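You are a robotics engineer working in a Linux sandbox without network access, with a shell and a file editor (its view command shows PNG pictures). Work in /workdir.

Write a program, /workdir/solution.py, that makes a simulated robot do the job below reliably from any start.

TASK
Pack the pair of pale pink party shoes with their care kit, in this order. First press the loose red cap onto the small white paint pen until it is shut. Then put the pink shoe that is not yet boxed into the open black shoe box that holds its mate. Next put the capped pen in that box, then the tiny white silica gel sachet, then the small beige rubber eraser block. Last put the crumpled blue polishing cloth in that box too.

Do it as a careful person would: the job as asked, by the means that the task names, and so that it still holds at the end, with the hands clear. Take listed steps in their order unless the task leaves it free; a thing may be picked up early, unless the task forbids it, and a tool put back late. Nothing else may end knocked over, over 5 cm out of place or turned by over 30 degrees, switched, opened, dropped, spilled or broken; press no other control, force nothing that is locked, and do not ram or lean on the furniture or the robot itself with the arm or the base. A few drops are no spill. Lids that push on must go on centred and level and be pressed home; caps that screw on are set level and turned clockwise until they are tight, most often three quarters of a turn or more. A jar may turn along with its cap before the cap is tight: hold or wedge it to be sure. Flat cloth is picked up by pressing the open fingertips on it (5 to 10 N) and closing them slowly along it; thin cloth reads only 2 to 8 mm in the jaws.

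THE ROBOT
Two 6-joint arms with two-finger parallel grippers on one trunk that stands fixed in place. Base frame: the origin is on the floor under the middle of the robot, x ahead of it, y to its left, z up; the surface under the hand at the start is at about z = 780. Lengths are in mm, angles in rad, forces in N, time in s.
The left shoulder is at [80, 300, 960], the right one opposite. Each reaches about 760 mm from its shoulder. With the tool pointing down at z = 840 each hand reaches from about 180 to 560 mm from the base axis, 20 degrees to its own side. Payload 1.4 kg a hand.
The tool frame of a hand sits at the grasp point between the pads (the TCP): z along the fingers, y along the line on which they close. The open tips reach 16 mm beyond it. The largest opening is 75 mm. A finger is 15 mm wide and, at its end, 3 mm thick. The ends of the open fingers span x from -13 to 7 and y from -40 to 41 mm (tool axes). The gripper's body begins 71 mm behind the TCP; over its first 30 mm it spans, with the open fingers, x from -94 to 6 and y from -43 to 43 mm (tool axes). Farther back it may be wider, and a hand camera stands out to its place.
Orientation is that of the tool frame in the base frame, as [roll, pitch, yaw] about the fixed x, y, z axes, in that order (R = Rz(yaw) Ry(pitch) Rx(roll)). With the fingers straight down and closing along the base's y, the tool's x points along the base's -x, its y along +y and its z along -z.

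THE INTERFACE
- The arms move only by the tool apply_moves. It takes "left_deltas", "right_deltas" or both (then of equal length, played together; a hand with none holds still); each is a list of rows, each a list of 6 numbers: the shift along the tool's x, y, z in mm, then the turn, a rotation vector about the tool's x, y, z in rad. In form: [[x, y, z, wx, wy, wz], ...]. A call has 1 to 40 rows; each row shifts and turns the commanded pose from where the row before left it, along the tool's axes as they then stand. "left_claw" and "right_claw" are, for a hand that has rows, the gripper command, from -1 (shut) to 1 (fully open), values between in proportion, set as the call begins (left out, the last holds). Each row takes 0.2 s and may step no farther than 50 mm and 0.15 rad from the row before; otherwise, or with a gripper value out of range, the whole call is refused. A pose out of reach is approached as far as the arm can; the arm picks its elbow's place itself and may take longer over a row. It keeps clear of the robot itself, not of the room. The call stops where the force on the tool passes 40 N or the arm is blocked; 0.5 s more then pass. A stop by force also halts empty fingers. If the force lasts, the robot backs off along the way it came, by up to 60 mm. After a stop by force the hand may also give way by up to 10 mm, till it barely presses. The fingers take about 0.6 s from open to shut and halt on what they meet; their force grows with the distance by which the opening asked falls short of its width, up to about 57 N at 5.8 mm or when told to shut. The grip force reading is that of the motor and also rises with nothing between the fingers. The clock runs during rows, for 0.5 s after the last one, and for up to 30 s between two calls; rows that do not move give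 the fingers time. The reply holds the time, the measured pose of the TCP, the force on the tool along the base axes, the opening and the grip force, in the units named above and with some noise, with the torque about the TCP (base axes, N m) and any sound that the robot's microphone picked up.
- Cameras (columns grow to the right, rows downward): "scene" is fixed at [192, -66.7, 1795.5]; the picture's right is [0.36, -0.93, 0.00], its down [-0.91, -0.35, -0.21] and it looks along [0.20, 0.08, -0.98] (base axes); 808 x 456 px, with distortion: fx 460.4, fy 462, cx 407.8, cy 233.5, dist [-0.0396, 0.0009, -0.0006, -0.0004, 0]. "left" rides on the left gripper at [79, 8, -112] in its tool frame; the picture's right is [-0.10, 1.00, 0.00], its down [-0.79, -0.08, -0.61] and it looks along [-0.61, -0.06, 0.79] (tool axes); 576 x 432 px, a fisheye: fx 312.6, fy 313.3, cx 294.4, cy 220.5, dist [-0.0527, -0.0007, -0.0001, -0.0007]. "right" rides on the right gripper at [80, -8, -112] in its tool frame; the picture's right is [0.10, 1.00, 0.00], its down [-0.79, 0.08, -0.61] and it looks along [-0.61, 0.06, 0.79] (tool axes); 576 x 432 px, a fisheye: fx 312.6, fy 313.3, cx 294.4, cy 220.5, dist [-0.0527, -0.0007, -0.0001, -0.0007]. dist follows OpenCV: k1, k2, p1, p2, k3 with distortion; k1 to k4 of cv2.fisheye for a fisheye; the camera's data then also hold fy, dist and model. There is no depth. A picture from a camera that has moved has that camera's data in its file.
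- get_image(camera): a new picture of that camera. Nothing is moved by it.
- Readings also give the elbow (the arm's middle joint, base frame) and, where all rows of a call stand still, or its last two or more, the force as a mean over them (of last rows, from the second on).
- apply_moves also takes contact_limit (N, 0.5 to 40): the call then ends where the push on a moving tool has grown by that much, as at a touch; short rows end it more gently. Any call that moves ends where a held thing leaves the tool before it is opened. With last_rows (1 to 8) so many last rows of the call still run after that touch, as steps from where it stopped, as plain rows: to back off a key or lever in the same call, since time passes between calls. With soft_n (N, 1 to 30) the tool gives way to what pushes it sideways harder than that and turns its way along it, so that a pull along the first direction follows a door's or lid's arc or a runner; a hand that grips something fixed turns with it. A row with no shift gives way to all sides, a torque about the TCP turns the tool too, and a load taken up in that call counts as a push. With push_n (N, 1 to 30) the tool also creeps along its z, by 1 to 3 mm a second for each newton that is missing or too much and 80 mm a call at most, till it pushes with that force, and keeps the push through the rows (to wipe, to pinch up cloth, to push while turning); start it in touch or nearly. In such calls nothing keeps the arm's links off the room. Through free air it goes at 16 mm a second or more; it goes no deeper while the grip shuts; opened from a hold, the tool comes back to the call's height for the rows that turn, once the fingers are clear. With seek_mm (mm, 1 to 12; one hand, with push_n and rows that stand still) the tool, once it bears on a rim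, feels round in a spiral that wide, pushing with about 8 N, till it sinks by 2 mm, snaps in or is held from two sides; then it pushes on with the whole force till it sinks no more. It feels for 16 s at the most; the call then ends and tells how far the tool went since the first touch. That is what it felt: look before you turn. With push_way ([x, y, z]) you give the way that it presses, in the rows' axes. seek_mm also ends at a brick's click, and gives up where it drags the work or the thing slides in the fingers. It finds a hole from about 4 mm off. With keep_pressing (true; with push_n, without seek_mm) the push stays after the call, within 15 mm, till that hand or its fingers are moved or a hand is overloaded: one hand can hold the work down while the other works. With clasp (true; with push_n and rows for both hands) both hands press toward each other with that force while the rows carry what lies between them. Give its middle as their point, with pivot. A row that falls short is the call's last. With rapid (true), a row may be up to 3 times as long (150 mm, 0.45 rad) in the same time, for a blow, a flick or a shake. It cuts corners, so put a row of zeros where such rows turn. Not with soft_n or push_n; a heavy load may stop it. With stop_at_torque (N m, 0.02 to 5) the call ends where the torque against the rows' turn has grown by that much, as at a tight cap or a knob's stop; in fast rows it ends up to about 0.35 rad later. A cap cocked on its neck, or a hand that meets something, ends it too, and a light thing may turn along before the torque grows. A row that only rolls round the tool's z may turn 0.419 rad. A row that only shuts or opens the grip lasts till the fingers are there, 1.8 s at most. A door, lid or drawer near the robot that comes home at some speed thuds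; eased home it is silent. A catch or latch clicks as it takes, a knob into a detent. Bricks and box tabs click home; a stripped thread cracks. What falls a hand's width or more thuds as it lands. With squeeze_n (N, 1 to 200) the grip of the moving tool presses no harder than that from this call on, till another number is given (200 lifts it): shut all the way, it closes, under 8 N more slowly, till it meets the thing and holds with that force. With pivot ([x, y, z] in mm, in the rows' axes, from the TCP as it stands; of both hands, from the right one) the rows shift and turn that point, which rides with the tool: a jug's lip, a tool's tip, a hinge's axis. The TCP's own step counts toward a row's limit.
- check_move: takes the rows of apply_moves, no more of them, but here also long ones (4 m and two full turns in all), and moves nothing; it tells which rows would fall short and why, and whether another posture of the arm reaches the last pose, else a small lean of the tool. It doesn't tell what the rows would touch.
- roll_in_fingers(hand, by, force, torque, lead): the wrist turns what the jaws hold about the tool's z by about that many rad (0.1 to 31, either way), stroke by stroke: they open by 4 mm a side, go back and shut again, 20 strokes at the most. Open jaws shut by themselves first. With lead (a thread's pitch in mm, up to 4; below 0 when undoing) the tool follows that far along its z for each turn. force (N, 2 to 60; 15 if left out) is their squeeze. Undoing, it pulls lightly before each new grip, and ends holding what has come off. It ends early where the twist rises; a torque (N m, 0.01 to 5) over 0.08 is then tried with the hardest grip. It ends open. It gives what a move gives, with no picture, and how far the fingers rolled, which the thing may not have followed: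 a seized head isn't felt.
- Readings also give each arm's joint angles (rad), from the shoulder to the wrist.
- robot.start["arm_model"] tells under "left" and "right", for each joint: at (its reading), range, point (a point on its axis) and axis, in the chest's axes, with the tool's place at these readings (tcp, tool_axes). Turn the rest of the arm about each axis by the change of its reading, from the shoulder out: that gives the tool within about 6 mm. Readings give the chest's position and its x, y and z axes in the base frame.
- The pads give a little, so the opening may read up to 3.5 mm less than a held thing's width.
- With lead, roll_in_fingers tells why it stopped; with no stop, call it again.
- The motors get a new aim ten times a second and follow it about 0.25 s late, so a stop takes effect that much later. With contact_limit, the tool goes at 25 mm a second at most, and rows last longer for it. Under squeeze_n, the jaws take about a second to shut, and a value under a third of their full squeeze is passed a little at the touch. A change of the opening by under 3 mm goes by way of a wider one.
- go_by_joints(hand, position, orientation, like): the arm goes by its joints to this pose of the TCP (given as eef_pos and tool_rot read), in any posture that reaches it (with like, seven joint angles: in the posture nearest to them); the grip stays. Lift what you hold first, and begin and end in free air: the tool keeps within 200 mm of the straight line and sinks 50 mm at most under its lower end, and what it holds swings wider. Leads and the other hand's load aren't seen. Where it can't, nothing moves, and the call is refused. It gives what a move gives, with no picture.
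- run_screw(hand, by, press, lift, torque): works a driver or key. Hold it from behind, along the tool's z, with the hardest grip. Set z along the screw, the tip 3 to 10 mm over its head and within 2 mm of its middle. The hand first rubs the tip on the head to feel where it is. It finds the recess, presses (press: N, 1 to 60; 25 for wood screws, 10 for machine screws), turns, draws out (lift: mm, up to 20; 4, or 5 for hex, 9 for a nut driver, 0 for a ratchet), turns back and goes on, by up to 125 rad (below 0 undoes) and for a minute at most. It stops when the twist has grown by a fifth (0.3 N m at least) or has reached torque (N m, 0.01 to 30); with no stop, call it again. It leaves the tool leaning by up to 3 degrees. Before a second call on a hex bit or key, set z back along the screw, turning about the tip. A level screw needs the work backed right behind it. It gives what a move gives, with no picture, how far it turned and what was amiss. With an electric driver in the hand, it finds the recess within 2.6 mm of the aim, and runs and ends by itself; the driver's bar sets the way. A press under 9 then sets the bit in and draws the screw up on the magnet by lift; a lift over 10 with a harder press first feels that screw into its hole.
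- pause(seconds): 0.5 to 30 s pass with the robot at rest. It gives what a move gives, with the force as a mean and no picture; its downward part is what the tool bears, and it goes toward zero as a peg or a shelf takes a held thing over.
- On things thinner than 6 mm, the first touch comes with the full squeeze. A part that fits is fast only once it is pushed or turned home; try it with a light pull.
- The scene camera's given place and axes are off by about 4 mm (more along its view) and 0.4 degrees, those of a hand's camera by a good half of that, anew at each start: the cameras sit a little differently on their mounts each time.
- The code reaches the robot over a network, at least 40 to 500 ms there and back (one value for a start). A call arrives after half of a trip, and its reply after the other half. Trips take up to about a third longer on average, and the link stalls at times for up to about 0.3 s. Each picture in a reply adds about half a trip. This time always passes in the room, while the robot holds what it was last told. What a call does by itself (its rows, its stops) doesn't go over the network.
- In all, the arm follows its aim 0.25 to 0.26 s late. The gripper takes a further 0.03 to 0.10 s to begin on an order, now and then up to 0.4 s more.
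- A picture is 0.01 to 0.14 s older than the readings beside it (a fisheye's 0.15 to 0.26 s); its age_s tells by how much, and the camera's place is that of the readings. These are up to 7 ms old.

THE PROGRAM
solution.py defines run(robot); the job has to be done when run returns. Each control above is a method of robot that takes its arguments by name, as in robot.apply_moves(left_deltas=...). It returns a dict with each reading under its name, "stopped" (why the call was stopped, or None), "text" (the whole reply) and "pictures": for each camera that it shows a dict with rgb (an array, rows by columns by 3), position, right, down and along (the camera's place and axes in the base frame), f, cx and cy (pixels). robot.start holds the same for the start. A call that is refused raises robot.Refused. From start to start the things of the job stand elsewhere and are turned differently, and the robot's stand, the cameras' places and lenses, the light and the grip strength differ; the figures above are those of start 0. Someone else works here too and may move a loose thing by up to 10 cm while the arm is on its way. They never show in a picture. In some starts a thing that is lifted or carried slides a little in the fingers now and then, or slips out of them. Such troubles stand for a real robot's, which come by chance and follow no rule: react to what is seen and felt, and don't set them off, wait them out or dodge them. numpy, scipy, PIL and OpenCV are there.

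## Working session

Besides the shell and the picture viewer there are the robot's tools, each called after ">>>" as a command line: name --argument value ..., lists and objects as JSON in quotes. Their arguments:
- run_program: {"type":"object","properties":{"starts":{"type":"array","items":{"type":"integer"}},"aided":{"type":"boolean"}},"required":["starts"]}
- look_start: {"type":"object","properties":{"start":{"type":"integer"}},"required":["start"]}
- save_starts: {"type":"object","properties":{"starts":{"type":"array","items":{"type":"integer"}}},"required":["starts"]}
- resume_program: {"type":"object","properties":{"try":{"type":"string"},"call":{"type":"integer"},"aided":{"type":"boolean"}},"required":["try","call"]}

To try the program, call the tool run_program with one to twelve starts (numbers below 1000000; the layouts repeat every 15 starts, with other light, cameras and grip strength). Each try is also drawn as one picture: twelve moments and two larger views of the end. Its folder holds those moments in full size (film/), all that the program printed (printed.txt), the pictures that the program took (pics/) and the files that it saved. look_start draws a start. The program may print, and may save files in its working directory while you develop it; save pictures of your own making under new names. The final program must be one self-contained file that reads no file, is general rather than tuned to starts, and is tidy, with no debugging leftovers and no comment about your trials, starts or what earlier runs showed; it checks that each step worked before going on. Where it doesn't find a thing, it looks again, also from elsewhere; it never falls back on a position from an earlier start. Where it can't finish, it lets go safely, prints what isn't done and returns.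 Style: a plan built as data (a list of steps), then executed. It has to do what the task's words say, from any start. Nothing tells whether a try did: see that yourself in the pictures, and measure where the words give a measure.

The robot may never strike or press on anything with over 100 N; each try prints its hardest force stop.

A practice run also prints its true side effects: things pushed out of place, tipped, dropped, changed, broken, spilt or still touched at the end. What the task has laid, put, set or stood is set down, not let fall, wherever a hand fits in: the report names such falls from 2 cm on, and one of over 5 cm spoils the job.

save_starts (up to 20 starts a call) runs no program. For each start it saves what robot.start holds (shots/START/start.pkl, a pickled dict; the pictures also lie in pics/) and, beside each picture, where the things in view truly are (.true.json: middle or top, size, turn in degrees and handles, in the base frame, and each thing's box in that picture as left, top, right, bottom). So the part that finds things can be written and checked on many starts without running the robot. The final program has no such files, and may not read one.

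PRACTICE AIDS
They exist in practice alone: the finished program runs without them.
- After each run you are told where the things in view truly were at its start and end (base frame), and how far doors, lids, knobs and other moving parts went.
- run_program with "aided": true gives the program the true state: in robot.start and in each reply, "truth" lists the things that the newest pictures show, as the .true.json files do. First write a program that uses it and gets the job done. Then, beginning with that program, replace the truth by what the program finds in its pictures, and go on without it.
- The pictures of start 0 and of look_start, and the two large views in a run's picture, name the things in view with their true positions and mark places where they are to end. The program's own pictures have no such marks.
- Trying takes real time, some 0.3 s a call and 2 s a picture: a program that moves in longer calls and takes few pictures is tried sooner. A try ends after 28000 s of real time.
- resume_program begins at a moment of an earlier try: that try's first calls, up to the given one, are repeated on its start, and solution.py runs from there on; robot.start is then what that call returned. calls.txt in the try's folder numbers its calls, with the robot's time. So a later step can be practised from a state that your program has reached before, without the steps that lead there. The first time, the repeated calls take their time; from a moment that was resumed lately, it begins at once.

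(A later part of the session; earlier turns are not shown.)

```bash
cd /workdir; cat src/c_edges.py; cat src/b_view.py
```

```text
def rim_samples():
    """Points along the outer edge of the box's rim, and the outward direction at each."""
    half, points, outward = BOX_INNER + BOX_WALL, [], []
    for axis, sign in product((0, 1), (1, -1)):
        normal, along = sign * np.eye(3)[axis], np.eye(3)[1 - axis]
        for step in np.arange(8 - half[1 - axis], half[1 - axis] - 7, 8):
            points.append(normal * half[axis] + along * step + (BOX_RIM - TABLE) * UP)
            outward.append(normal)
    return np.array(points), np.array(outward)


def find_rim(view, box, reach):
    """Rim points whose edge is seen within reach of them, with its pixels and its normals there."""
    points, outward = rim_samples()
    points, outward = box.to_base(points), outward @ yawed(box.yaw).T
    steps = np.arange(-reach - 6, reach + 6.1, 0.5)
    lines = points[:, None] + steps[:, None] * outward[:, None]
    falling = np.r_[np.ones(12), 0, -np.ones(12)][None] / 12
    edge = (cv2.filter2D(view.sample(view.grey, lines), -1, falling)
            - 3 * cv2.blur(1 - view.sample(view.clear, lines), (25, 1)) - 0.003 * abs(steps))[:, 12:-12]
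    seen = edge.max(1) > 0.45
    found = lines[seen, edge[seen].argmax(1) + 12]
    pixels = view.pixels(found)
    normals = (view.pixels(found + np.cross(outward[seen], UP)) - pixels)[:, ::-1] * [1, -1]
    return points[seen], pixels, normals / np.linalg.norm(normals, axis=1, keepdims=True)


class Strip:
    """A picture redrawn along a line in space: rows run along the line, columns across it."""

    STEP = 0.25

    def __init__(self, view, image, origin, way, span, half_width):
        self.origin, self.way = origin, way
        self.side = unit(np.cross(way, origin - view.position))
        self.along = np.arange(span[0], span[1] + 0.01, self.STEP)
        self.across = np.arange(-half_width, half_width + 0.01, self.STEP)
        self.values = view.sample(image, origin + self.along[:, None, None] * way + self.across[:, None] * self.side)

    def point(self, along, across):
        return self.origin + along * self.way + across * self.side

    def mean(self, length, width):
        """The mean over a window around each sample."""
        return cv2.blur(self.values, (int(width / self.STEP) | 1, int(length / self.STEP) | 1))

    def steps(self):
        """How fast the values rise across the line."""
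        return cv2.Sobel(self.values, cv2.CV_32F, 1, 0) / 2

    def fit_axis(self, strength, edges, slack, slant):
        """The axis whose edges (from, to, offset, weight) are the strongest, as a point and a direction."""
        offsets, slopes = np.arange(-slack, slack + 0.01, 0.1), np.arange(-slant, slant, 0.005)
        total = np.zeros((len(slopes), len(offsets)))
        for first, last, offset, weight in edges:
            for row in np.nonzero((self.along >= first) & (self.along <= last))[0][::2]:
                total += weight * np.interp(offsets + offset + slopes[:, None] * self.along[row],
                                            self.across, strength[row])
        slope, offset = np.unravel_index(total.argmax(), total.shape)
        return self.point(0, offsets[offset]), unit(self.way + slopes[slope] * self.side)


def find_nib(view, tip, way, reach):
    """The tip of the held pen's red nib and the way that the pen points, or None where the nib is not seen."""
    strip = Strip(view, view.red, tip - 3.5 * way, way, (-reach - 4, reach + 4), reach + 4)
    neck = Strip(view, view.grey, tip - 3.5 * way, way, (-reach - 16, reach - 8), reach + 4)
    merit = (1.4 * strip.mean(6, 2) - 1.9 * strip.mean(7.5, 8)) * ramp(neck.mean(8, 3), 0.1, 0.5)
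    row, col = np.unravel_index(merit.argmax(), merit.shape)
    if merit[row, col] < 0.15:
        return None
    rows, cols = slice(max(row - 18, 0), row + 19), slice(max(col - 10, 0), col + 11)
    weights = strip.values[rows, cols] * (strip.values[rows, cols] > 0.25 * strip.values[rows, cols].max())
    middle = strip.point(np.average(strip.along[rows], weights=weights.sum(1)),
                         np.average(strip.across[cols], weights=weights.sum(0)))
    strip = Strip(view, np.log(view.rgb + 10), middle, way, (-51, 0), 20)
    edges = [(first, last, sign * radius, 1) for first, last, radius in ((-50, -20, 6.2), (-14, -5, 3.5))
             for sign in (1, -1)]
    middle, way = strip.fit_axis(np.minimum(np.linalg.norm(strip.steps(), axis=2), 0.5), edges, 1, 0.2)
    return middle + 3.5 * way, way


def find_mouth(view, mouth, way, reach):
    """The middle of the held cap's mouth and the way into it, or None where too little of the cap is seen."""
    strip = Strip(view, view.reddish, mouth, way, (-reach - 5, reach + 13), reach + 6)
    filled = strip.mean(5, 11)
    rise = (filled[20:-32] - filled[:-52]) * ramp(filled[52:], 0.05, 0.25)
    row, col = np.unravel_index(rise.argmax(), rise.shape)
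    if rise[row, col] < 0.35:
        return None
    strip = Strip(view, view.reddish, strip.point(strip.along[row + 10], strip.across[col]), way, (0, 23), 16)
    return strip.fit_axis(strip.steps(), [(2, 22, -6.9, 1), (2, 22, 6.9, -1)], 4, 0.22)


def hollowness(view, end, way):
    """How much darker the middle of the held cap's end is than its rim; next to nothing for the closed end."""
    shade, red = (Strip(view, image, end, way, (-12, 12), 9) for image in (np.log(view.rgb[..., 0] + 6), view.red))
    apart = int(5.3 / Strip.STEP)

    def rim(strip):
        return np.minimum(strip.mean(1.5, 1)[:, :-2 * apart], strip.mean(1.5, 1)[:, 2 * apart:])

    return ((rim(shade) - shade.mean(2.5, 4)[:, apart:-apart]) * (rim(red) > 0.9)).max()

# ---------------------------------------------------------------- pictures

class View:
    """A picture with its camera, and maps (0 to 1) of the colours that matter."""

    def __init__(self, picture, hidden=()):
        self.position = np.array(picture["position"], float)
        self.axes = np.array([picture["right"], picture["down"], picture["along"]], float)
        self.focal = np.array([picture["f"], picture["fy"]])
        self.centre = np.array([picture["cx"], picture["cy"]])
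        self.dist = np.array(picture["dist"], float)
        self.fisheye = picture["model"] == "fisheye"
        self.rgb = cv2.GaussianBlur(np.asarray(picture["rgb"], np.float32), (0, 0), 0.6)
        self.clear = np.ones(self.rgb.shape[:2], np.float32)
        for part in hidden:
            cv2.fillConvexPoly(self.clear, cv2.convexHull(self.pixels(part).astype(np.int32)), 0)
        # Colours are told against the table top's, which takes out the camera's cast and gain.
        log = np.log(self.rgb + 6)
        tone = np.dstack([log[..., 0] - log[..., 1], log[..., 1] - log[..., 2], log.mean(2)])
        like_table = cv2.inRange(tone, (0.12, 0.04, 4.3), (0.42, 0.42, 9.0)) > 0
        table = np.median(tone[like_table][::5], 0) if like_table.sum() > 500 else (0.25, 0.17, 4.9)
        self.redder, self.yellower, self.lighter = cv2.split((tone - table).astype(np.float32))

    def carried(self, old, new):
        """This picture as if the hand that took it had been at the new frame instead of the old."""
        view, change = copy.copy(self), new @ old.inverse
        view.position, view.axes = change.to_base(self.position), self.axes @ change.rotation.T
        return view

    def pixels(self, points):
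        q = (np.asarray(points, float) - self.position) @ self.axes.T
        k = self.dist
        if self.fisheye:
            radius = np.maximum(np.hypot(q[..., 0], q[..., 1]), 1e-9)
            angle = np.arctan2(radius, q[..., 2])
            bent = angle * np.polyval([k[3], k[2], k[1], k[0], 1], angle ** 2)
            xy = q[..., :2] * (bent / radius)[..., None]
        else:
            x, y = q[..., 0] / q[..., 2], q[..., 1] / q[..., 2]
            r2 = x * x + y * y
            gain = np.polyval([k[4], k[1], k[0], 1], r2)
            xy = np.stack([x * gain + 2 * k[2] * x * y + k[3] * (r2 + 2 * x * x),
                           y * gain + 2 * k[3] * x * y + k[2] * (r2 + 2 * y * y)], -1)
        return xy * self.focal + self.centre

    @staticmethod
    def at(image, pixels):
        return cv2.remap(image, pixels.astype(np.float32), None, cv2.INTER_LINEAR)

    def sample(self, image, points):
        """The image's values at a two-dimensional array of points."""
        return self.at(image, self.pixels(points))

    def cast(self, points, z):
        """Where points appear on the level plane at height z."""
        rays = points - self.position
        return self.position + rays * ((z - self.position[2]) / rays[..., 2:])

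    def changed_from(self, earlier):
        """A map of where this picture differs from an earlier one of the same fixed camera."""
        change = (abs(self.redder - earlier.redder) + abs(self.yellower - earlier.yellower)
                  + 0.3 * abs(self.lighter - earlier.lighter)) * earlier.lit
        return cv2.dilate(ramp(cv2.blur(change, (5, 5)), 0.1, 0.16), np.ones((5, 5), np.uint8))

    @cached_property
    def lit(self):
        return ramp(self.lighter, -0.85, -0.55) * self.clear

    @cached_property
    def white(self):
        return (ramp(-self.redder, 0.07, 0.17) * ramp(-self.yellower, -0.04, 0.03)
                * ramp(self.lighter, -0.5, -0.2) * self.clear)

    @cached_property
    def grey(self):
        return ramp(-self.redder, 0.11, 0.19) * ramp(self.lighter, -1.15, -0.85) * self.clear

    @cached_property
    def red(self):
        return ramp(self.redder, 0.15, 0.5) * ramp(self.rgb[..., 0] - self.rgb[..., 1], 10, 25) * self.clear

    @cached_property
    def reddish(self):
        """Unlike red, this falls to a half at the true edge of a red thing."""
        return ramp(self.redder, 0.05, 0.75) * ramp(self.rgb[..., 0] - self.rgb[..., 1], 5, 20)

    @cached_property
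    def blue(self):
        return (ramp(-self.redder, 0.35, 0.6) * ramp(-self.yellower, 0.3, 0.55)
                * ramp(self.rgb[..., 2] - self.rgb[..., 0], 15, 30) * self.clear)

    @cached_property
    def bluish(self):
        return ramp(-self.redder - self.yellower, 0.5, 0.65) * self.lit

    @cached_property
    def khaki(self):
        return ramp(-self.redder, 0.05, 0.13) * ramp(self.yellower - self.redder, 0.14, 0.22) * self.lit

    @cached_property
    def tan(self):
        return (ramp(self.yellower - 0.8 * self.redder, 0.04, 0.11) * ramp(self.redder, -0.19, -0.12)
                * ramp(-self.yellower, -0.6, -0.45) * self.lit)

    @cached_property
    def pink(self):
        return ramp(-self.yellower, 0.05, 0.11) * ramp(self.yellower, -0.45, -0.3) * self.lit

    @cached_property
    def covered(self):
        """All that is not the bare table top."""
        along, across = self.yellower + 0.4 * self.redder, self.redder - 0.25 * self.yellower
        return self.clear - ramp(-abs(along - 0.03), -0.2, -0.15) * ramp(-abs(across), -0.09, -0.06) * self.lit


def grid(centre, reach, step, z):
    """A square of points on the level plane at height z."""
    ticks = np.arange(-reach, reach + 0.1, step)
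    x, y = np.meshgrid(centre[0] + ticks, centre[1] + ticks, indexing="ij")
    return np.stack([x, y, np.full_like(x, z)], -1)


def band(stations, step, inner=None, margin=0.0):
    """Points on a strip given by stations (along, half width, height).

    With inner, only the border from that far outside the strip up to margin is given.
    """
    along, half, height = np.array(stations, float).T
    u, v = np.meshgrid(np.arange(along[0] - margin + step / 2, along[-1] + margin, step),
                       (np.arange(-200, 200) + 0.5) * step)
    outside = np.maximum(abs(v) - np.interp(u, along, half), np.maximum(along[0] - u, u - along[-1]))
    keep = outside <= 0 if inner is None else (outside > inner) & (outside <= margin)
    return np.stack([u[keep], v[keep], np.interp(u[keep], along, height)], -1)


class Shape:
    """A thing's looks, as parts (colour, weight, points in the thing's frame).

    A part counts with its weight times the share of its points in sight that have the colour.
    """

    def __init__(self, parts, height, step, yaws_degrees, good):
        self.parts, self.z, self.step, self.good = parts, TABLE + height, step, good
        self.yaws = np.radians(yaws_degrees)
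        self.radius = max(np.linalg.norm(points - [0, 0, height], axis=1).max() for _, _, points in parts)

    def scores(self, view, poses):
        x, y, yaw = np.asarray(poses, float).T[..., None]
        total = 0
        for colour, weight, points in self.parts:
            u, v, w = points.T
            placed = np.stack(np.broadcast_arrays(x + u * np.cos(yaw) - v * np.sin(yaw),
                                                  y + u * np.sin(yaw) + v * np.cos(yaw), TABLE + w), -1)
            uv = view.pixels(placed)
            in_sight = np.maximum(view.at(view.clear, uv).mean(1), 0.6)
            total = total + weight * view.at(getattr(view, colour), uv).mean(1) / in_sight
        return total

    def refine(self, view, pose):
        """Climb to the best match nearby, in ever finer steps."""
        moves = block(*[(0, -1, 1)] * 3) * [1, 1, 1.5 / self.radius if len(self.yaws) > 1 else 0]
        best, step, score = np.array([pose.x, pose.y, pose.yaw]), self.step, 0
        for _ in range(30):
            scores = self.scores(view, best + moves * step)
            pick = scores.argmax()
            best, score = best + moves[pick] * step, scores[pick]
            if pick == 0:
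                step /= 2
                if step < self.step / 10:
                    break
        return Pose(best[0], best[1], wrap(best[2]), float(score))

    def search(self, view, centre, reach, allowed=None, yaws=None):
        """The best match within reach of centre, or None where there is no good one."""
        slant = np.linalg.norm(view.position - at_height(centre, self.z)) / (view.position[2] - self.z)
        size = int(min(slant, 2.5) * self.radius / self.step) + 1
        plane = grid(centre, (int(reach / self.step) + size) * self.step, self.step, self.z)
        plans = {colour: view.sample(getattr(view, colour), plane) for colour, _, _ in self.parts}
        places = plane[size:-size, size:-size]
        barred = 0 if allowed is None else 9 * ~allowed(places)
        found = []
        for yaw in self.yaws if yaws is None else yaws:
            kernels = {colour: np.zeros((2 * size + 1,) * 2, np.float32) for colour in plans}
            for colour, weight, points in self.parts:
                seen = view.cast(Pose(*centre[:2], yaw).to_base(points), self.z)[:, :2] - centre[:2]
                cells = np.clip(np.rint(seen / self.step).astype(int) + size, 0, 2 * size)
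                np.add.at(kernels[colour], tuple(cells.T), weight / len(points))
            scores = sum(cv2.matchTemplate(plans[c], kernels[c], cv2.TM_CCORR) for c in plans) - barred
            for _ in range(6):  # the best places that lie apart
                _, score, _, (col, row) = cv2.minMaxLoc(scores)
                found.append(Pose(*places[row, col, :2], yaw, score))
                cv2.circle(scores, (col, row), size, -9, -1)
        found.sort(key=lambda pose: -pose.score)
        found = [pose for pose in (self.refine(view, pose) for pose in found[:6] if pose.score > 0)
                 if pose.score >= self.good and (allowed is None or allowed(grid(pose.xy, 0, 1, self.z)).all())]
        return max(found, key=lambda pose: pose.score, default=None)

    def confirm(self, view, pose):
        """The thing's pose as this picture shows it, or None where it is no longer about there."""
        turns = (-10, 0, 10) if len(self.yaws) > 1 else (0,)
        return self.search(view, pose.xy, 24, yaws=pose.yaw + np.radians(turns))


class RedCylinder(Shape):
    """The looks of the cap. From near by, its outline tells its distance too."""

    def __init__(self, ends, *parts, **options):
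        super().__init__(*parts, **options)
        axis = unit(np.subtract(*ends))
        ring = [turn(axis * angle) @ [0, 6.9, 0] for angle in np.arange(0, 2 * np.pi, 0.16)]
        self.rims = np.vstack([np.add(end, ring) for end in ends])

    def outline_score(self, view, red, pose):
        """How much redder the picture is just inside the outline than just outside it."""
        hull = cv2.convexHull(view.pixels(pose.to_base(self.rims)).astype(np.float32))[:, 0]
        hull = np.vstack([hull, hull[:1]])
        run = np.r_[0, np.linalg.norm(np.diff(hull, axis=0), axis=1).cumsum()]
        points = np.stack([np.interp(np.linspace(0, run[-1], 81)[:-1], run, values) for values in hull.T], -1)
        outward = (np.roll(points, -1, 0) - np.roll(points, 1, 0))[:, ::-1] * [1, -1]
        outward *= 1.5 / np.linalg.norm(outward, axis=1, keepdims=True)
        return float((view.at(red, (points - outward)[None]) - view.at(red, (points + outward)[None])).mean())

    def confirm(self, view, pose):
        rough = super().confirm(view, pose)
        if rough is None:
            return None
        red, turning = cv2.GaussianBlur(view.reddish, (0, 0), 0.8), 0.05 * (len(self.yaws) > 1)

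        def posed(values):
            return Pose(*values[:2], rough.yaw + turning * values[3], rise=values[2])

        def fit_from(rise):
            start = np.r_[view.cast(at_height(rough.xy, self.z), self.z + rise)[:2], rise, 0]
            options = dict(xatol=0.1, fatol=1e-4, initial_simplex=start + 1.5 * np.eye(5, 4, -1))
            return minimize(lambda values: -self.outline_score(view, red, posed(values)), start,
                            method="Nelder-Mead", options=options)

        best = min(map(fit_from, (-12, -4, 4, 12, 20)), key=lambda fit: fit.fun)
        return replace(posed(best.x), score=-best.fun) if -best.fun > 0.45 else None


class BluePatch:
    """The looks of the cloth. Its pose is the nearest point that lies well inside it."""

    STEP = 3

    def patch(self, view, centre, reach, z):
        """A level plane's points, and which of them the largest blue patch covers."""
        plane = grid(centre, reach, self.STEP, z)
        _, labels = cv2.connectedComponents((view.sample(view.blue, plane) > 0.5).astype(np.uint8))
        areas = np.bincount(labels.ravel())[1:] * self.STEP ** 2
        return plane, labels == (areas.argmax() + 1 if areas.max(initial=0) > 1200 else -1)

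    def search(self, view, centre, reach, allowed):
        """The cloth's pose, or None where hardly more than a corner of it lies where it is allowed."""
        plane, patch = self.patch(view, centre, reach, TABLE + 12)
        covered = patch & allowed(plane)
        if covered.sum() <= patch.sum() / 4:
            return None
        depth = cv2.distanceTransform(covered.astype(np.uint8), cv2.DIST_L2, 5) * self.STEP
        merit = (np.interp(depth, (0, 12, 30, 90), (-40, 12, 30, 36))
                 - np.interp(plane[..., 0], (0, 660, 1000), (0, 60, 330)))
        return Pose(*plane[covered][merit[covered].argmax(), :2], 0, 1)

    @staticmethod
    def confirm(view, pose):
        return pose if view.sample(view.blue, grid(pose.xy, 21, 3, TABLE + 8)).mean() > 0.25 else None


def oblong(length, width, height):
    return [(-length / 2, width / 2, height), (length / 2, width / 2, height)]


def column(inner, outer, heights):
    """Level rings stacked on one another."""
    disc = band(oblong(2 * outer, 2 * outer, 0), outer / 4)
    radii = np.linalg.norm(disc, axis=1)
    return np.vstack([disc[(radii >= inner) & (radii <= outer)] + [0, 0, height] for height in heights])


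def ahead_of(along, points):
    return points[points[:, 0] > along]


PEN_BODY = [(-45.5, 6.2, 6.2), (24.5, 6.2, 6.2)]
PEN_NECK = [(24.5, 3.5, 6.2), (39, 3.5, 6.2)]
PEN_NIB = [(39, 1.3, 6.2), (46, 1.3, 6.2)]
PEN_CAP = [(24.5, 6.9, 6.9), (56.5, 6.9, 6.9)]
INSOLE = [(-110, 17, 62), (-98, 23, 61), (-72, 25, 55), (-38, 22, 37), (-18, 25, 25), (4, 31, 14), (25, 22, 10)]
VAMP = [(42, 32, 28), (85, 20, 20), (122, 3, 12)]
RIM = oblong(*2 * (BOX_INNER + BOX_WALL), BOX_RIM - TABLE)
ALL_ROUND, HALF_ROUND = np.arange(0, 360, 8), np.arange(0, 180, 12)

PEN = Shape([("white", 0.85, band(PEN_BODY, 2)), ("white", 0.12, band(PEN_NECK, 2)),
             ("red", 0.06, band(PEN_NIB, 1)), ("white", -0.7, band(PEN_BODY + PEN_NECK, 2, 0, 7)),
             ("covered", -0.4, band(PEN_BODY, 3, 4, 12))],
            height=6, step=2, yaws_degrees=ALL_ROUND, good=0.5)
CAPPED_PEN = Shape([("white", 0.65, band(PEN_BODY, 2)), ("red", 0.45, band(PEN_CAP, 2)),
                    ("white", -0.5, band(PEN_BODY + PEN_CAP, 2, 0, 7)),
                    ("covered", -0.4, band(PEN_BODY + PEN_CAP, 3, 4, 12))],
                   height=6, step=2, yaws_degrees=ALL_ROUND, good=0.55)
STANDING_CAP = RedCylinder([(0, 0, 0), (0, 0, 32)],
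                           [("red", 1.3, column(0, 7, np.linspace(0, 32, 7))),
                            ("red", -0.9, column(9, 14, (-6, 4, 16, 28, 38))),
                            ("covered", -0.4, column(16, 24, (16,)))],
                           height=16, step=2, yaws_degrees=[0], good=0.6)
LYING_CAP = RedCylinder([(16, 0, 6.9), (-16, 0, 6.9)],
                        [("red", 1, band(oblong(32, 14, 7), 2)), ("red", -0.9, band(oblong(32, 14, 7), 2, 2, 8)),
                         ("covered", -0.2, band(oblong(32, 14, 7), 3, 6, 15))],
                        height=7, step=2, yaws_degrees=HALF_ROUND, good=0.35)
SACHET = Shape([("white", 0.8, band(oblong(46, 23, 3), 2)), ("bluish", 0.6, band(oblong(46, 23, 3), 2)),
                ("white", -0.7, band(oblong(46, 23, 3), 2, 0, 8)),
                ("covered", -0.4, band(oblong(46, 23, 3), 3, 3, 15))],
               height=3, step=2, yaws_degrees=HALF_ROUND, good=0.58)
ERASER = Shape([("khaki", 1, band(oblong(56, 40, 12), 3)), ("khaki", -0.9, band(oblong(56, 40, 12), 3, 0, 9)),
                ("covered", -0.3, band(oblong(56, 40, 12), 3, 8, 20))],
               height=12, step=3, yaws_degrees=HALF_ROUND, good=0.45)
SHOE = Shape([("tan", 0.65, band(INSOLE, 4)), ("tan", -0.6, ahead_of(-85, band(INSOLE, 4, 0, 12))),
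              ("pink", 0.35, band(VAMP, 4)), ("pink", -0.3, ahead_of(50, band(VAMP, 4, 2, 14))),
              ("tan", -0.3, band(VAMP, 8))],
             height=35, step=5, yaws_degrees=ALL_ROUND, good=0.35)
BOXED_SHOE = Shape([("tan", 0.75, band(INSOLE, 4)), ("tan", -0.6, ahead_of(-85, band(INSOLE, 4, 0, 12))),
                    ("tan", -0.4, band(VAMP, 6)), ("grey", -0.25, band(VAMP, 6)),
                    ("grey", 0.25, ahead_of(50, band(VAMP, 4, 2, 14)))],
                   height=35, step=5, yaws_degrees=ALL_ROUND, good=0.3)
CLOTH = BluePatch()
BOX = Shape([("grey", 1, band(RIM, 4, -12, 0)), ("grey", -0.8, band(RIM, 4, 0, 12)), ("grey", 0.3, band(RIM, 16))],
            height=BOX_RIM - TABLE, step=5, yaws_degrees=np.arange(-40, 41, 4), good=0.6)
```

View /workdir/runs/050_start4512/pics/200_left.png

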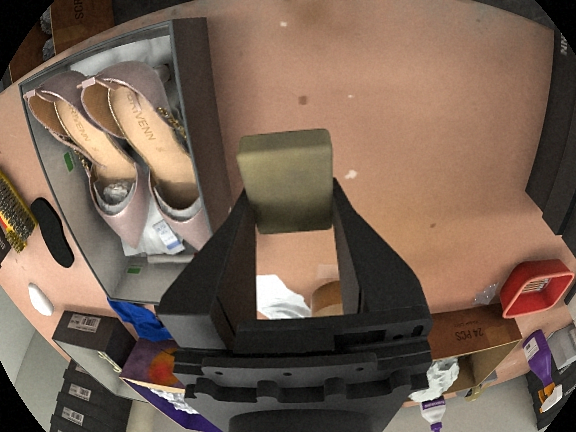

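```bash
cd /workdir; cat src/h_job.py
```

```text
# ---------------------------------------------------------------- the job

class Job:
    """What is known of the table, and what the hands can do on it."""

    TABLE_MIDDLE = np.array([500.0, 0.0])
    # The shoe's ways into the box: the point along it that it turns about, then stages of
    # (height, degrees by which its toe points toward its mate).
    # Heel beside heel, its wide front passes the rim turned inward. Heel beside toe, the heel
    # swings in from over that toe, so that a dangling strap trails and is not stood on its end.
    HEEL_BY_HEEL = -72, ((105, 5), (80, 5), (60, 5), (40, 5), (20, 0), (0, 0))
    HEEL_BY_TOE = 60, ((105, -30), (74, -30), (50, -16), (32, -6), (16, 0), (0, 0))

    def __init__(self, robot):
        self.robot = robot
        readings = dict(robot.start)
        self.left, self.right = self.hands = Hand(robot, "left", readings), Hand(robot, "right", readings)
        self.loose = {OPEN_PEN, CAP, LOOSE_SHOE, GEL_SACHET, RUBBER, BLUE_CLOTH}
        self.places = {}  # of the loose things, as last seen
        self.box, self.scene, self.first_scene = None, None, None
        self.shoes = []  # in the box, as poses in its frame
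        self.laid = []  # all else that a hand would meet in the box: (frame in the box's, solid)
        self.tried = []  # (thing, turn) of the grips so far
        self.let_go = set()  # things that left the fingers over the box

    # ---- looking

    def park(self, hand):
        """Take the hand out of the way and out of the scene camera's view."""
        rest = Frame(np.array([280, 400 * hand.sign, 1010.0]), pointing_down(0.4 * hand.sign))
        if hand.load and hand.load.thing is LOOSE_SHOE:  # farther out, or its toe would meet the arm
            rest = hand.overhead(Frame(np.array([430, 280 * hand.sign, TABLE]), DOWN), LOOSE_SHOE.carry)
        if np.linalg.norm(hand.goal.position - rest.position) > 30:
            hand.travel(rest, hand.load.thing.carry if hand.load else Hand.CRUISE)

    def in_box(self, points, margin=0.0):
        return (abs(self.box.from_base(points)[..., :2]) < BOX_INNER + margin).all(-1)

    def radii(self, points):
        """How far the points lie from each shoulder, seen from above."""
        return [np.linalg.norm((points - hand.shoulder)[..., :2], axis=-1) for hand in self.hands]

    def changed(self, points):
        """Where the table no longer looks as it did at first; a fallen thing can only lie there, or hidden."""
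        return self.scene.sample(self.scene.changed_from(self.first_scene), points) > 0.5

    def search(self, view, thing):
        """Where a loose thing lies, in a picture."""
        def allowed(points):
            near = np.minimum(*self.radii(points)) < thing.reach
            if thing is FALLEN_CAP:
                near &= np.linalg.norm(points - Capping.MEETINGS[CAP], axis=-1) < 380
                return near & (self.changed(points) | self.in_box(points, 40))
            if thing in self.let_go:
                near &= self.changed(points) & ~self.in_box(view.cast(points, BOX_RIM), 6)
            return near & ~self.in_box(points, 10)

        return thing.shape.search(view, self.TABLE_MIDDLE, 440, allowed)

    def boxed_shoes(self):
        yaws = self.box.yaw + np.radians([end + turn_ for end in (0, 180) for turn_ in range(-16, 17, 8)])
        lanes = (self.box.to_base([0, side * 38, 0])[:2] for side in (1, -1))
        found = [BOXED_SHOE.search(self.scene, lane, 20, yaws=yaws) for lane in lanes]
        found = sorted((pose for pose in found if pose), key=lambda pose: -pose.score)
        if len(found) == 2 and found[0].distance(found[1]) < 45:
            found.pop()
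        return [Pose(*self.box.from_base(pose.frame.position)[:2], pose.yaw - self.box.yaw) for pose in found]

    def survey(self):
        """Park the hands and see with the scene camera where everything is."""
        for hand in self.hands:
            self.park(hand)
            if hand.load:
                hand.check_load()
        self.scene = View(self.robot.get_image(camera="scene")["pictures"]["scene"])
        box = BOX.search(self.scene, self.TABLE_MIDDLE, 300, lambda points: np.maximum(*self.radii(points)) < 680)
        if box is None:
            raise Trouble("the shoe box is not seen")
        self.box, self.first_scene = box, self.first_scene or self.scene
        if self.let_go <= {LOOSE_SHOE}:  # later the shoes are partly covered
            shoes = self.boxed_shoes()
            if len(shoes) == 2 or not self.let_go:
                self.shoes = shoes
            if len(shoes) == 2 and self.let_go:
                self.loose.discard(LOOSE_SHOE)
        held = [hand.load.thing.name for hand in self.hands if hand.load]
        self.places = {thing: self.search(self.scene, thing) for thing in self.loose if thing.name not in held}

    def lookout(self, hand, height=955, ahead=-55, aside=165):
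        """A frame beside the box from which the hand sees its rim and the table."""
        return hand.overhead(Frame(self.box.to_base([ahead, aside * hand.sign, 0]), DOWN), height)

    def sight_box(self, hand):
        """Calibrate the hand on the box's rim."""
        height = hand.load.thing.carry if hand.load else 955
        for ahead, aside in ((-55, 165), (-100, 110)):
            frame = self.lookout(hand, height, ahead, aside)
            hand.travel(frame, height)
            if hand.calibrate(self.box):
                return
        raise Trouble(f"the {hand.side} hand does not see the box where it was")

    def locate(self, thing):
        """Where a loose thing lies. What the scene camera misses, the hands look for."""
        for hand, (ahead, aside) in product(self.hands, ((-55, 165), (-130, 260), (40, 260))):
            if self.places.get(thing) is None and not hand.load:
                hand.travel(self.lookout(hand, 1000, ahead, aside), opening=75)
                hand.calibrate(self.box)
                self.places[thing] = self.search(hand.look(), thing)
        if self.places.get(thing) is None:
            raise Unseen(f"the {thing.name} is not found")
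        return self.places[thing]

    def terrain(self, without="", box_shut=False):
        boxed = [(Frame(at_height(pose.xy, BOX_FLOOR + 3 - TABLE), yawed(pose.yaw)), SHOE_SOLID) for pose in self.shoes]
        solids = [(self.box.frame @ frame, solid) for frame, solid in boxed + self.laid]
        solids += [(pose.frame, thing.solid) for thing, pose in self.places.items() if pose and thing.name != without]
        return Terrain(self.scene, self.box, solids + [(self.box.frame, RIM)] * box_shut)

    # ---- handling

    def pick(self, thing, *hands):
        """Pick the thing up with one of these hands, by preference the first, and return that hand."""
        pose = self.locate(thing)
        terrain = self.terrain(thing.name, box_shut=not self.in_box(pose.frame.position))
        hand, grip = terrain.choose_grip(hands, thing, pose, self.tried)
        self.tried.append((thing, grip.turn))
        for other in self.hands:
            if other is not hand and not other.load:
                self.park(other)
        if not hand.calibrated:
            self.sight_box(hand)
        self.seize(hand, thing, grip, self.close_in(hand, thing, grip, pose))
        self.places[thing] = None
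        return hand

    @staticmethod
    def close_in(hand, thing, grip, pose):
        """Bring the open hand over the thing, and return the pose that its own camera sees from there."""
        for height in thing.looks:
            grasp = thing.grasp(pose, grip)
            back = grip.back * unit(at_height(grasp.rotation[:, 0], 0))
            hover = hand.overhead(grasp.shifted(back), grasp.position[2] + height)
            if height == thing.looks[0]:
                hand.travel(hover, opening=75)
            hand.place(hover)
            pose = thing.shape.confirm(hand.look(), pose)
            if pose is None:
                raise Unseen(f"the {thing.name} is not where it was seen")
        return pose

    @staticmethod
    def straddle(hand, thing, grip, pose):
        """Lower the open fingers round the thing, and return the grasp at which they got down."""
        for aside in grip.asides:
            grasp = thing.grasp(pose, grip).shifted(aside * pose.frame.rotation[:, 1])
            if len(grip.asides) > 1:
                hand.move(hand.overhead(grasp, hand.goal.position[2]))
            if thing.flat:
                hand.place(grasp.shifted(13 * UP), -0.8, opening=grip.opening)
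                hand.touch_down(grasp.shifted(3 * UP))
            else:
                hand.place(grasp, 0.8, opening=grip.opening)
            if hand.frame.position[2] < grasp.position[2] + (20 if thing.flat else 9):
                return grasp
            hand.move(hand.overhead(hand.frame, hand.frame.position[2] + 40), step=10)
        raise Trouble(f"the fingers met something above the {thing.name}")

    def seize(self, hand, thing, grip, pose):
        """Shut the fingers on the thing, gently at first, and lift it a little."""
        grasp = self.straddle(hand, thing, grip, pose)
        held = hand.frame.inverse @ pose.frame
        hand.set_fingers(0, 8, squeeze_n=20)
        hand.set_fingers(0, 2, squeeze_n=200)
        if not grip.width[0] <= hand.width <= grip.width[1]:
            raise Trouble(f"the fingers did not shut on the {thing.name}, but at {hand.width} mm")
        hand.load = Load(thing, grip, held.shifted([0, -held.to_base(thing.spot)[1], 0]), grasp)
        hand.move(hand.overhead(grasp, grasp.position[2] + 35), step=10)
        hand.check_load()

    def unload(self, hand):
        """Note that the hand's load leaves the fingers, and whether it does so over the box."""
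        if self.in_box(hand.frame.position, 20 if hand.frame.position[2] > BOX_RIM else 0):
            self.let_go.add(hand.load.thing)
        hand.load = None

    def release(self, hand):
        """Open the fingers just enough, and draw them straight up."""
        wider = 35 if hand.load.thing is BLUE_CLOTH else 10
        self.unload(hand)
        hand.set_fingers(hand.width + wider, 5)
        hand.move(hand.overhead(hand.goal, hand.frame.position[2] + 45), step=8)

    def put_down(self, hand, grasp=None):
        """Set the load down on the table: where it was taken, if no other frame of the hand is given."""
        grasp = grasp or hand.load.taken_at
        hand.travel(grasp.shifted(20 * UP), hand.load.thing.carry)
        hand.move(grasp.shifted(-3 * UP), step=5)
        self.release(hand)

    def lay_out(self, hand, taker):
        """Lay the load down in the open, turned so as to suit the taker."""
        thing = hand.load.thing
        pose = self.terrain(thing.name).choose_lay(hand, taker)
        self.put_down(hand, pose.frame @ hand.load.frame.inverse)
        self.places[thing] = pose

    def recover(self):
        """After trouble: free the fingers, rise, and make sure of the commanded frames."""
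        for hand in self.hands:
            if hand.load and not hand.holds():
                self.unload(hand)
            if not hand.load:
                hand.set_fingers(hand.width + 12)
        for hand in reversed(self.hands):
            hand.move(hand.overhead(hand.goal, hand.load.thing.carry if hand.load else Hand.CRUISE), step=15)
            self.park(hand)
            if hand.adrift or np.linalg.norm(hand.reading.position - hand.aim.position) > 16:
                hand.anchor()

    def give_up(self):
        """Set down what the hands hold, and take them away."""
        with contextlib.suppress(Trouble):
            self.recover()
        for hand in reversed(self.hands):
            with contextlib.suppress(Trouble):
                if hand.holds():
                    self.put_down(hand)
                self.park(hand)

    # ---- the steps

    @staticmethod
    def tell_ends(hand):
        """Turn the frame of the held fallen cap so that its x points to its mouth, where one end is in sight."""
        load = hand.load
        ahead = load.frame.rotation[0, 0]
        if abs(ahead) > 0.5:
            cap = hand.frame @ load.frame
            is_mouth = hollowness(hand.look(), cap.to_base([16 * np.sign(ahead), 0, 6.9]), cap.rotation[:, 0]) > 0.15
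            if is_mouth != (ahead > 0):
                load.frame = load.frame @ Frame(np.zeros(3), yawed(np.pi))

    def take_lying(self, thing, taker, *helpers):
        """Take the open pen or the fallen cap with its open end toward the camera, laying it out anew if need be."""
        for _ in range(4):
            hand = self.pick(thing, taker, *helpers)
            if thing is FALLEN_CAP:
                self.tell_ends(hand)
            if hand is taker and not hand.load.grip.spare and hand.load.frame.rotation[0, 0] > 0:
                return
            self.lay_out(hand, taker)
            helpers = ()
        raise Trouble(f"the {thing.name} could not be taken the right way round")

    def take_cap(self):
        """Take the cap with the right hand, whether it still stands or has fallen over."""
        forms = sorted(self.loose & {CAP, FALLEN_CAP}, key=lambda cap: (not self.places.get(cap), cap is not CAP))
        self.loose.add(FALLEN_CAP)
        for cap in forms:
            with contextlib.suppress(Unseen):
                return self.pick(cap, self.right) if cap is CAP else self.take_lying(cap, self.right, self.left)
        raise Trouble("the cap is not where it was seen")

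    def cap_pen(self, thing):
        if not self.right.load:
            if self.left.load:
                self.lay_out(self.left, self.left)
                self.survey()
            self.take_cap()
            self.right.travel(Frame(np.array([330, -75, 1000.0]), pointing_down(0.9, 25)))
            self.right.check_load()
        if not self.left.load:
            self.take_lying(OPEN_PEN, self.left)
        if not Capping(self.left, self.right).join():
            raise Trouble("the cap did not go on")
        self.loose = self.loose - {OPEN_PEN, CAP, FALLEN_CAP} | {thing}
        self.let_go.clear()
        self.park(self.right)
        self.put_down(self.left)

    def is_capped(self, thing):
        return thing in self.loose

    def take(self, thing):
        """The hand that holds the thing, having picked it up if need be."""
        for hand in self.hands:
            if hand.load and hand.load.thing is thing:
                return hand
            if hand.load:
                self.put_down(hand)
                self.survey()
        pose = self.locate(thing)
        return self.pick(thing, *sorted(self.hands, key=lambda hand: np.linalg.norm(pose.xy - hand.shoulder[:2])))

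    def pack_shoe(self, thing):
        if len(self.shoes) != 1:
            raise Trouble("the shoe in the box is not seen")
        hand, mate = self.take(thing), self.shoes[0]
        side, facing = -np.sign(mate.y), 1 if hand.load.grip.turn == 0 else -1
        alongside = facing * np.cos(mate.yaw) > 0
        pivot, stages = self.HEEL_BY_HEEL if alongside else self.HEEL_BY_TOE
        lane = (mate.y + side * (38 + BOX_INNER[1])) / 2 - side * (6 if alongside else 4)
        self.sight_box(hand)
        for outward in (0, -5, 5):
            resting = Pose(7 - 3 * facing, lane + side * outward, np.pi if facing < 0 else 0)
            shoe = self.box.frame @ Frame(at_height(resting.xy, BOX_FLOOR - TABLE), yawed(resting.yaw))
            first, *way = [shoe.turned(-side * facing * np.radians(degrees) * UP, shoe.to_base([pivot, 0, 0]))
                           .shifted(height * UP) @ hand.load.frame.inverse for height, degrees in stages]
            hand.travel(hand.overhead(first, BOX_RIM + 120), thing.carry)
            hand.calibrate(self.box)
            hand.place(first)
            if hand.sink(way, 28):
                hand.check_load()
                self.shoes.append(resting)
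                return self.release(hand)
        raise Trouble("the shoe caught on its way into the box")

    def is_shoe_boxed(self, thing):
        return self.is_boxed(thing) and len(self.shoes) == 2

    def pack(self, thing):
        hand = self.take(thing)
        self.sight_box(hand)
        for leeway in (12, 16, 22):
            goal = self.terrain().choose_spot(hand, self.box)
            hand.travel(hand.overhead(goal, thing.carry), thing.carry)
            hand.calibrate(self.box)
            hand.place(hand.overhead(goal, max(BOX_RIM + 45, goal.position[2] + 20)))
            hand.place(goal.shifted(18 * UP), 0.7)
            hand.check_load()
            hand.touch_down(goal)
            # Whether the thing stays or the hand was held up, the place is taken.
            self.laid.append((self.box.frame.inverse @ hand.frame @ hand.load.frame, thing.solid))
            if hand.frame.position[2] < goal.position[2] + leeway:
                return self.release(hand)
        raise Trouble(f"the {thing.name} met something high in the box")

    def is_boxed(self, thing):
        """Whether the thing was let go over the box and is nowhere on the table."""
        if self.places.get(thing) is not None:
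            self.let_go.discard(thing)
        return thing in self.let_go


@dataclass(frozen=True)
class Step:
    words: str
    action: object
    check: object
    thing: Thing


PLAN = [
    Step("press the cap onto the pen", Job.cap_pen, Job.is_capped, SHUT_PEN),
    Step("put the shoe into the box", Job.pack_shoe, Job.is_shoe_boxed, LOOSE_SHOE),
    Step("put the pen into the box", Job.pack, Job.is_boxed, SHUT_PEN),
    Step("put the sachet into the box", Job.pack, Job.is_boxed, GEL_SACHET),
    Step("put the eraser into the box", Job.pack, Job.is_boxed, RUBBER),
    Step("put the cloth into the box", Job.pack, Job.is_boxed, BLUE_CLOTH),
]
TRIES = 6


def carry_out(job, step):
    """Try a step until the survey after it shows it done."""
    troubled = job.box is None
    for _ in range(2 * TRIES):
        try:
            if troubled:
                job.recover()
            else:
                step.action(job, step.thing)
            job.survey()
            troubled = False
            if step.check(job, step.thing):
                return True
        except Trouble as trouble:
            print(f"{step.words}: {trouble}")
            troubled = True
    return False


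def run(robot):
    job = Job(robot)
    for number, step in enumerate(PLAN):
        if not carry_out(job, step):
            job.give_up()
            print("Not done:", "; ".join(step.words for step in PLAN[number:]))
            return
        print("Done:", step.words)
```

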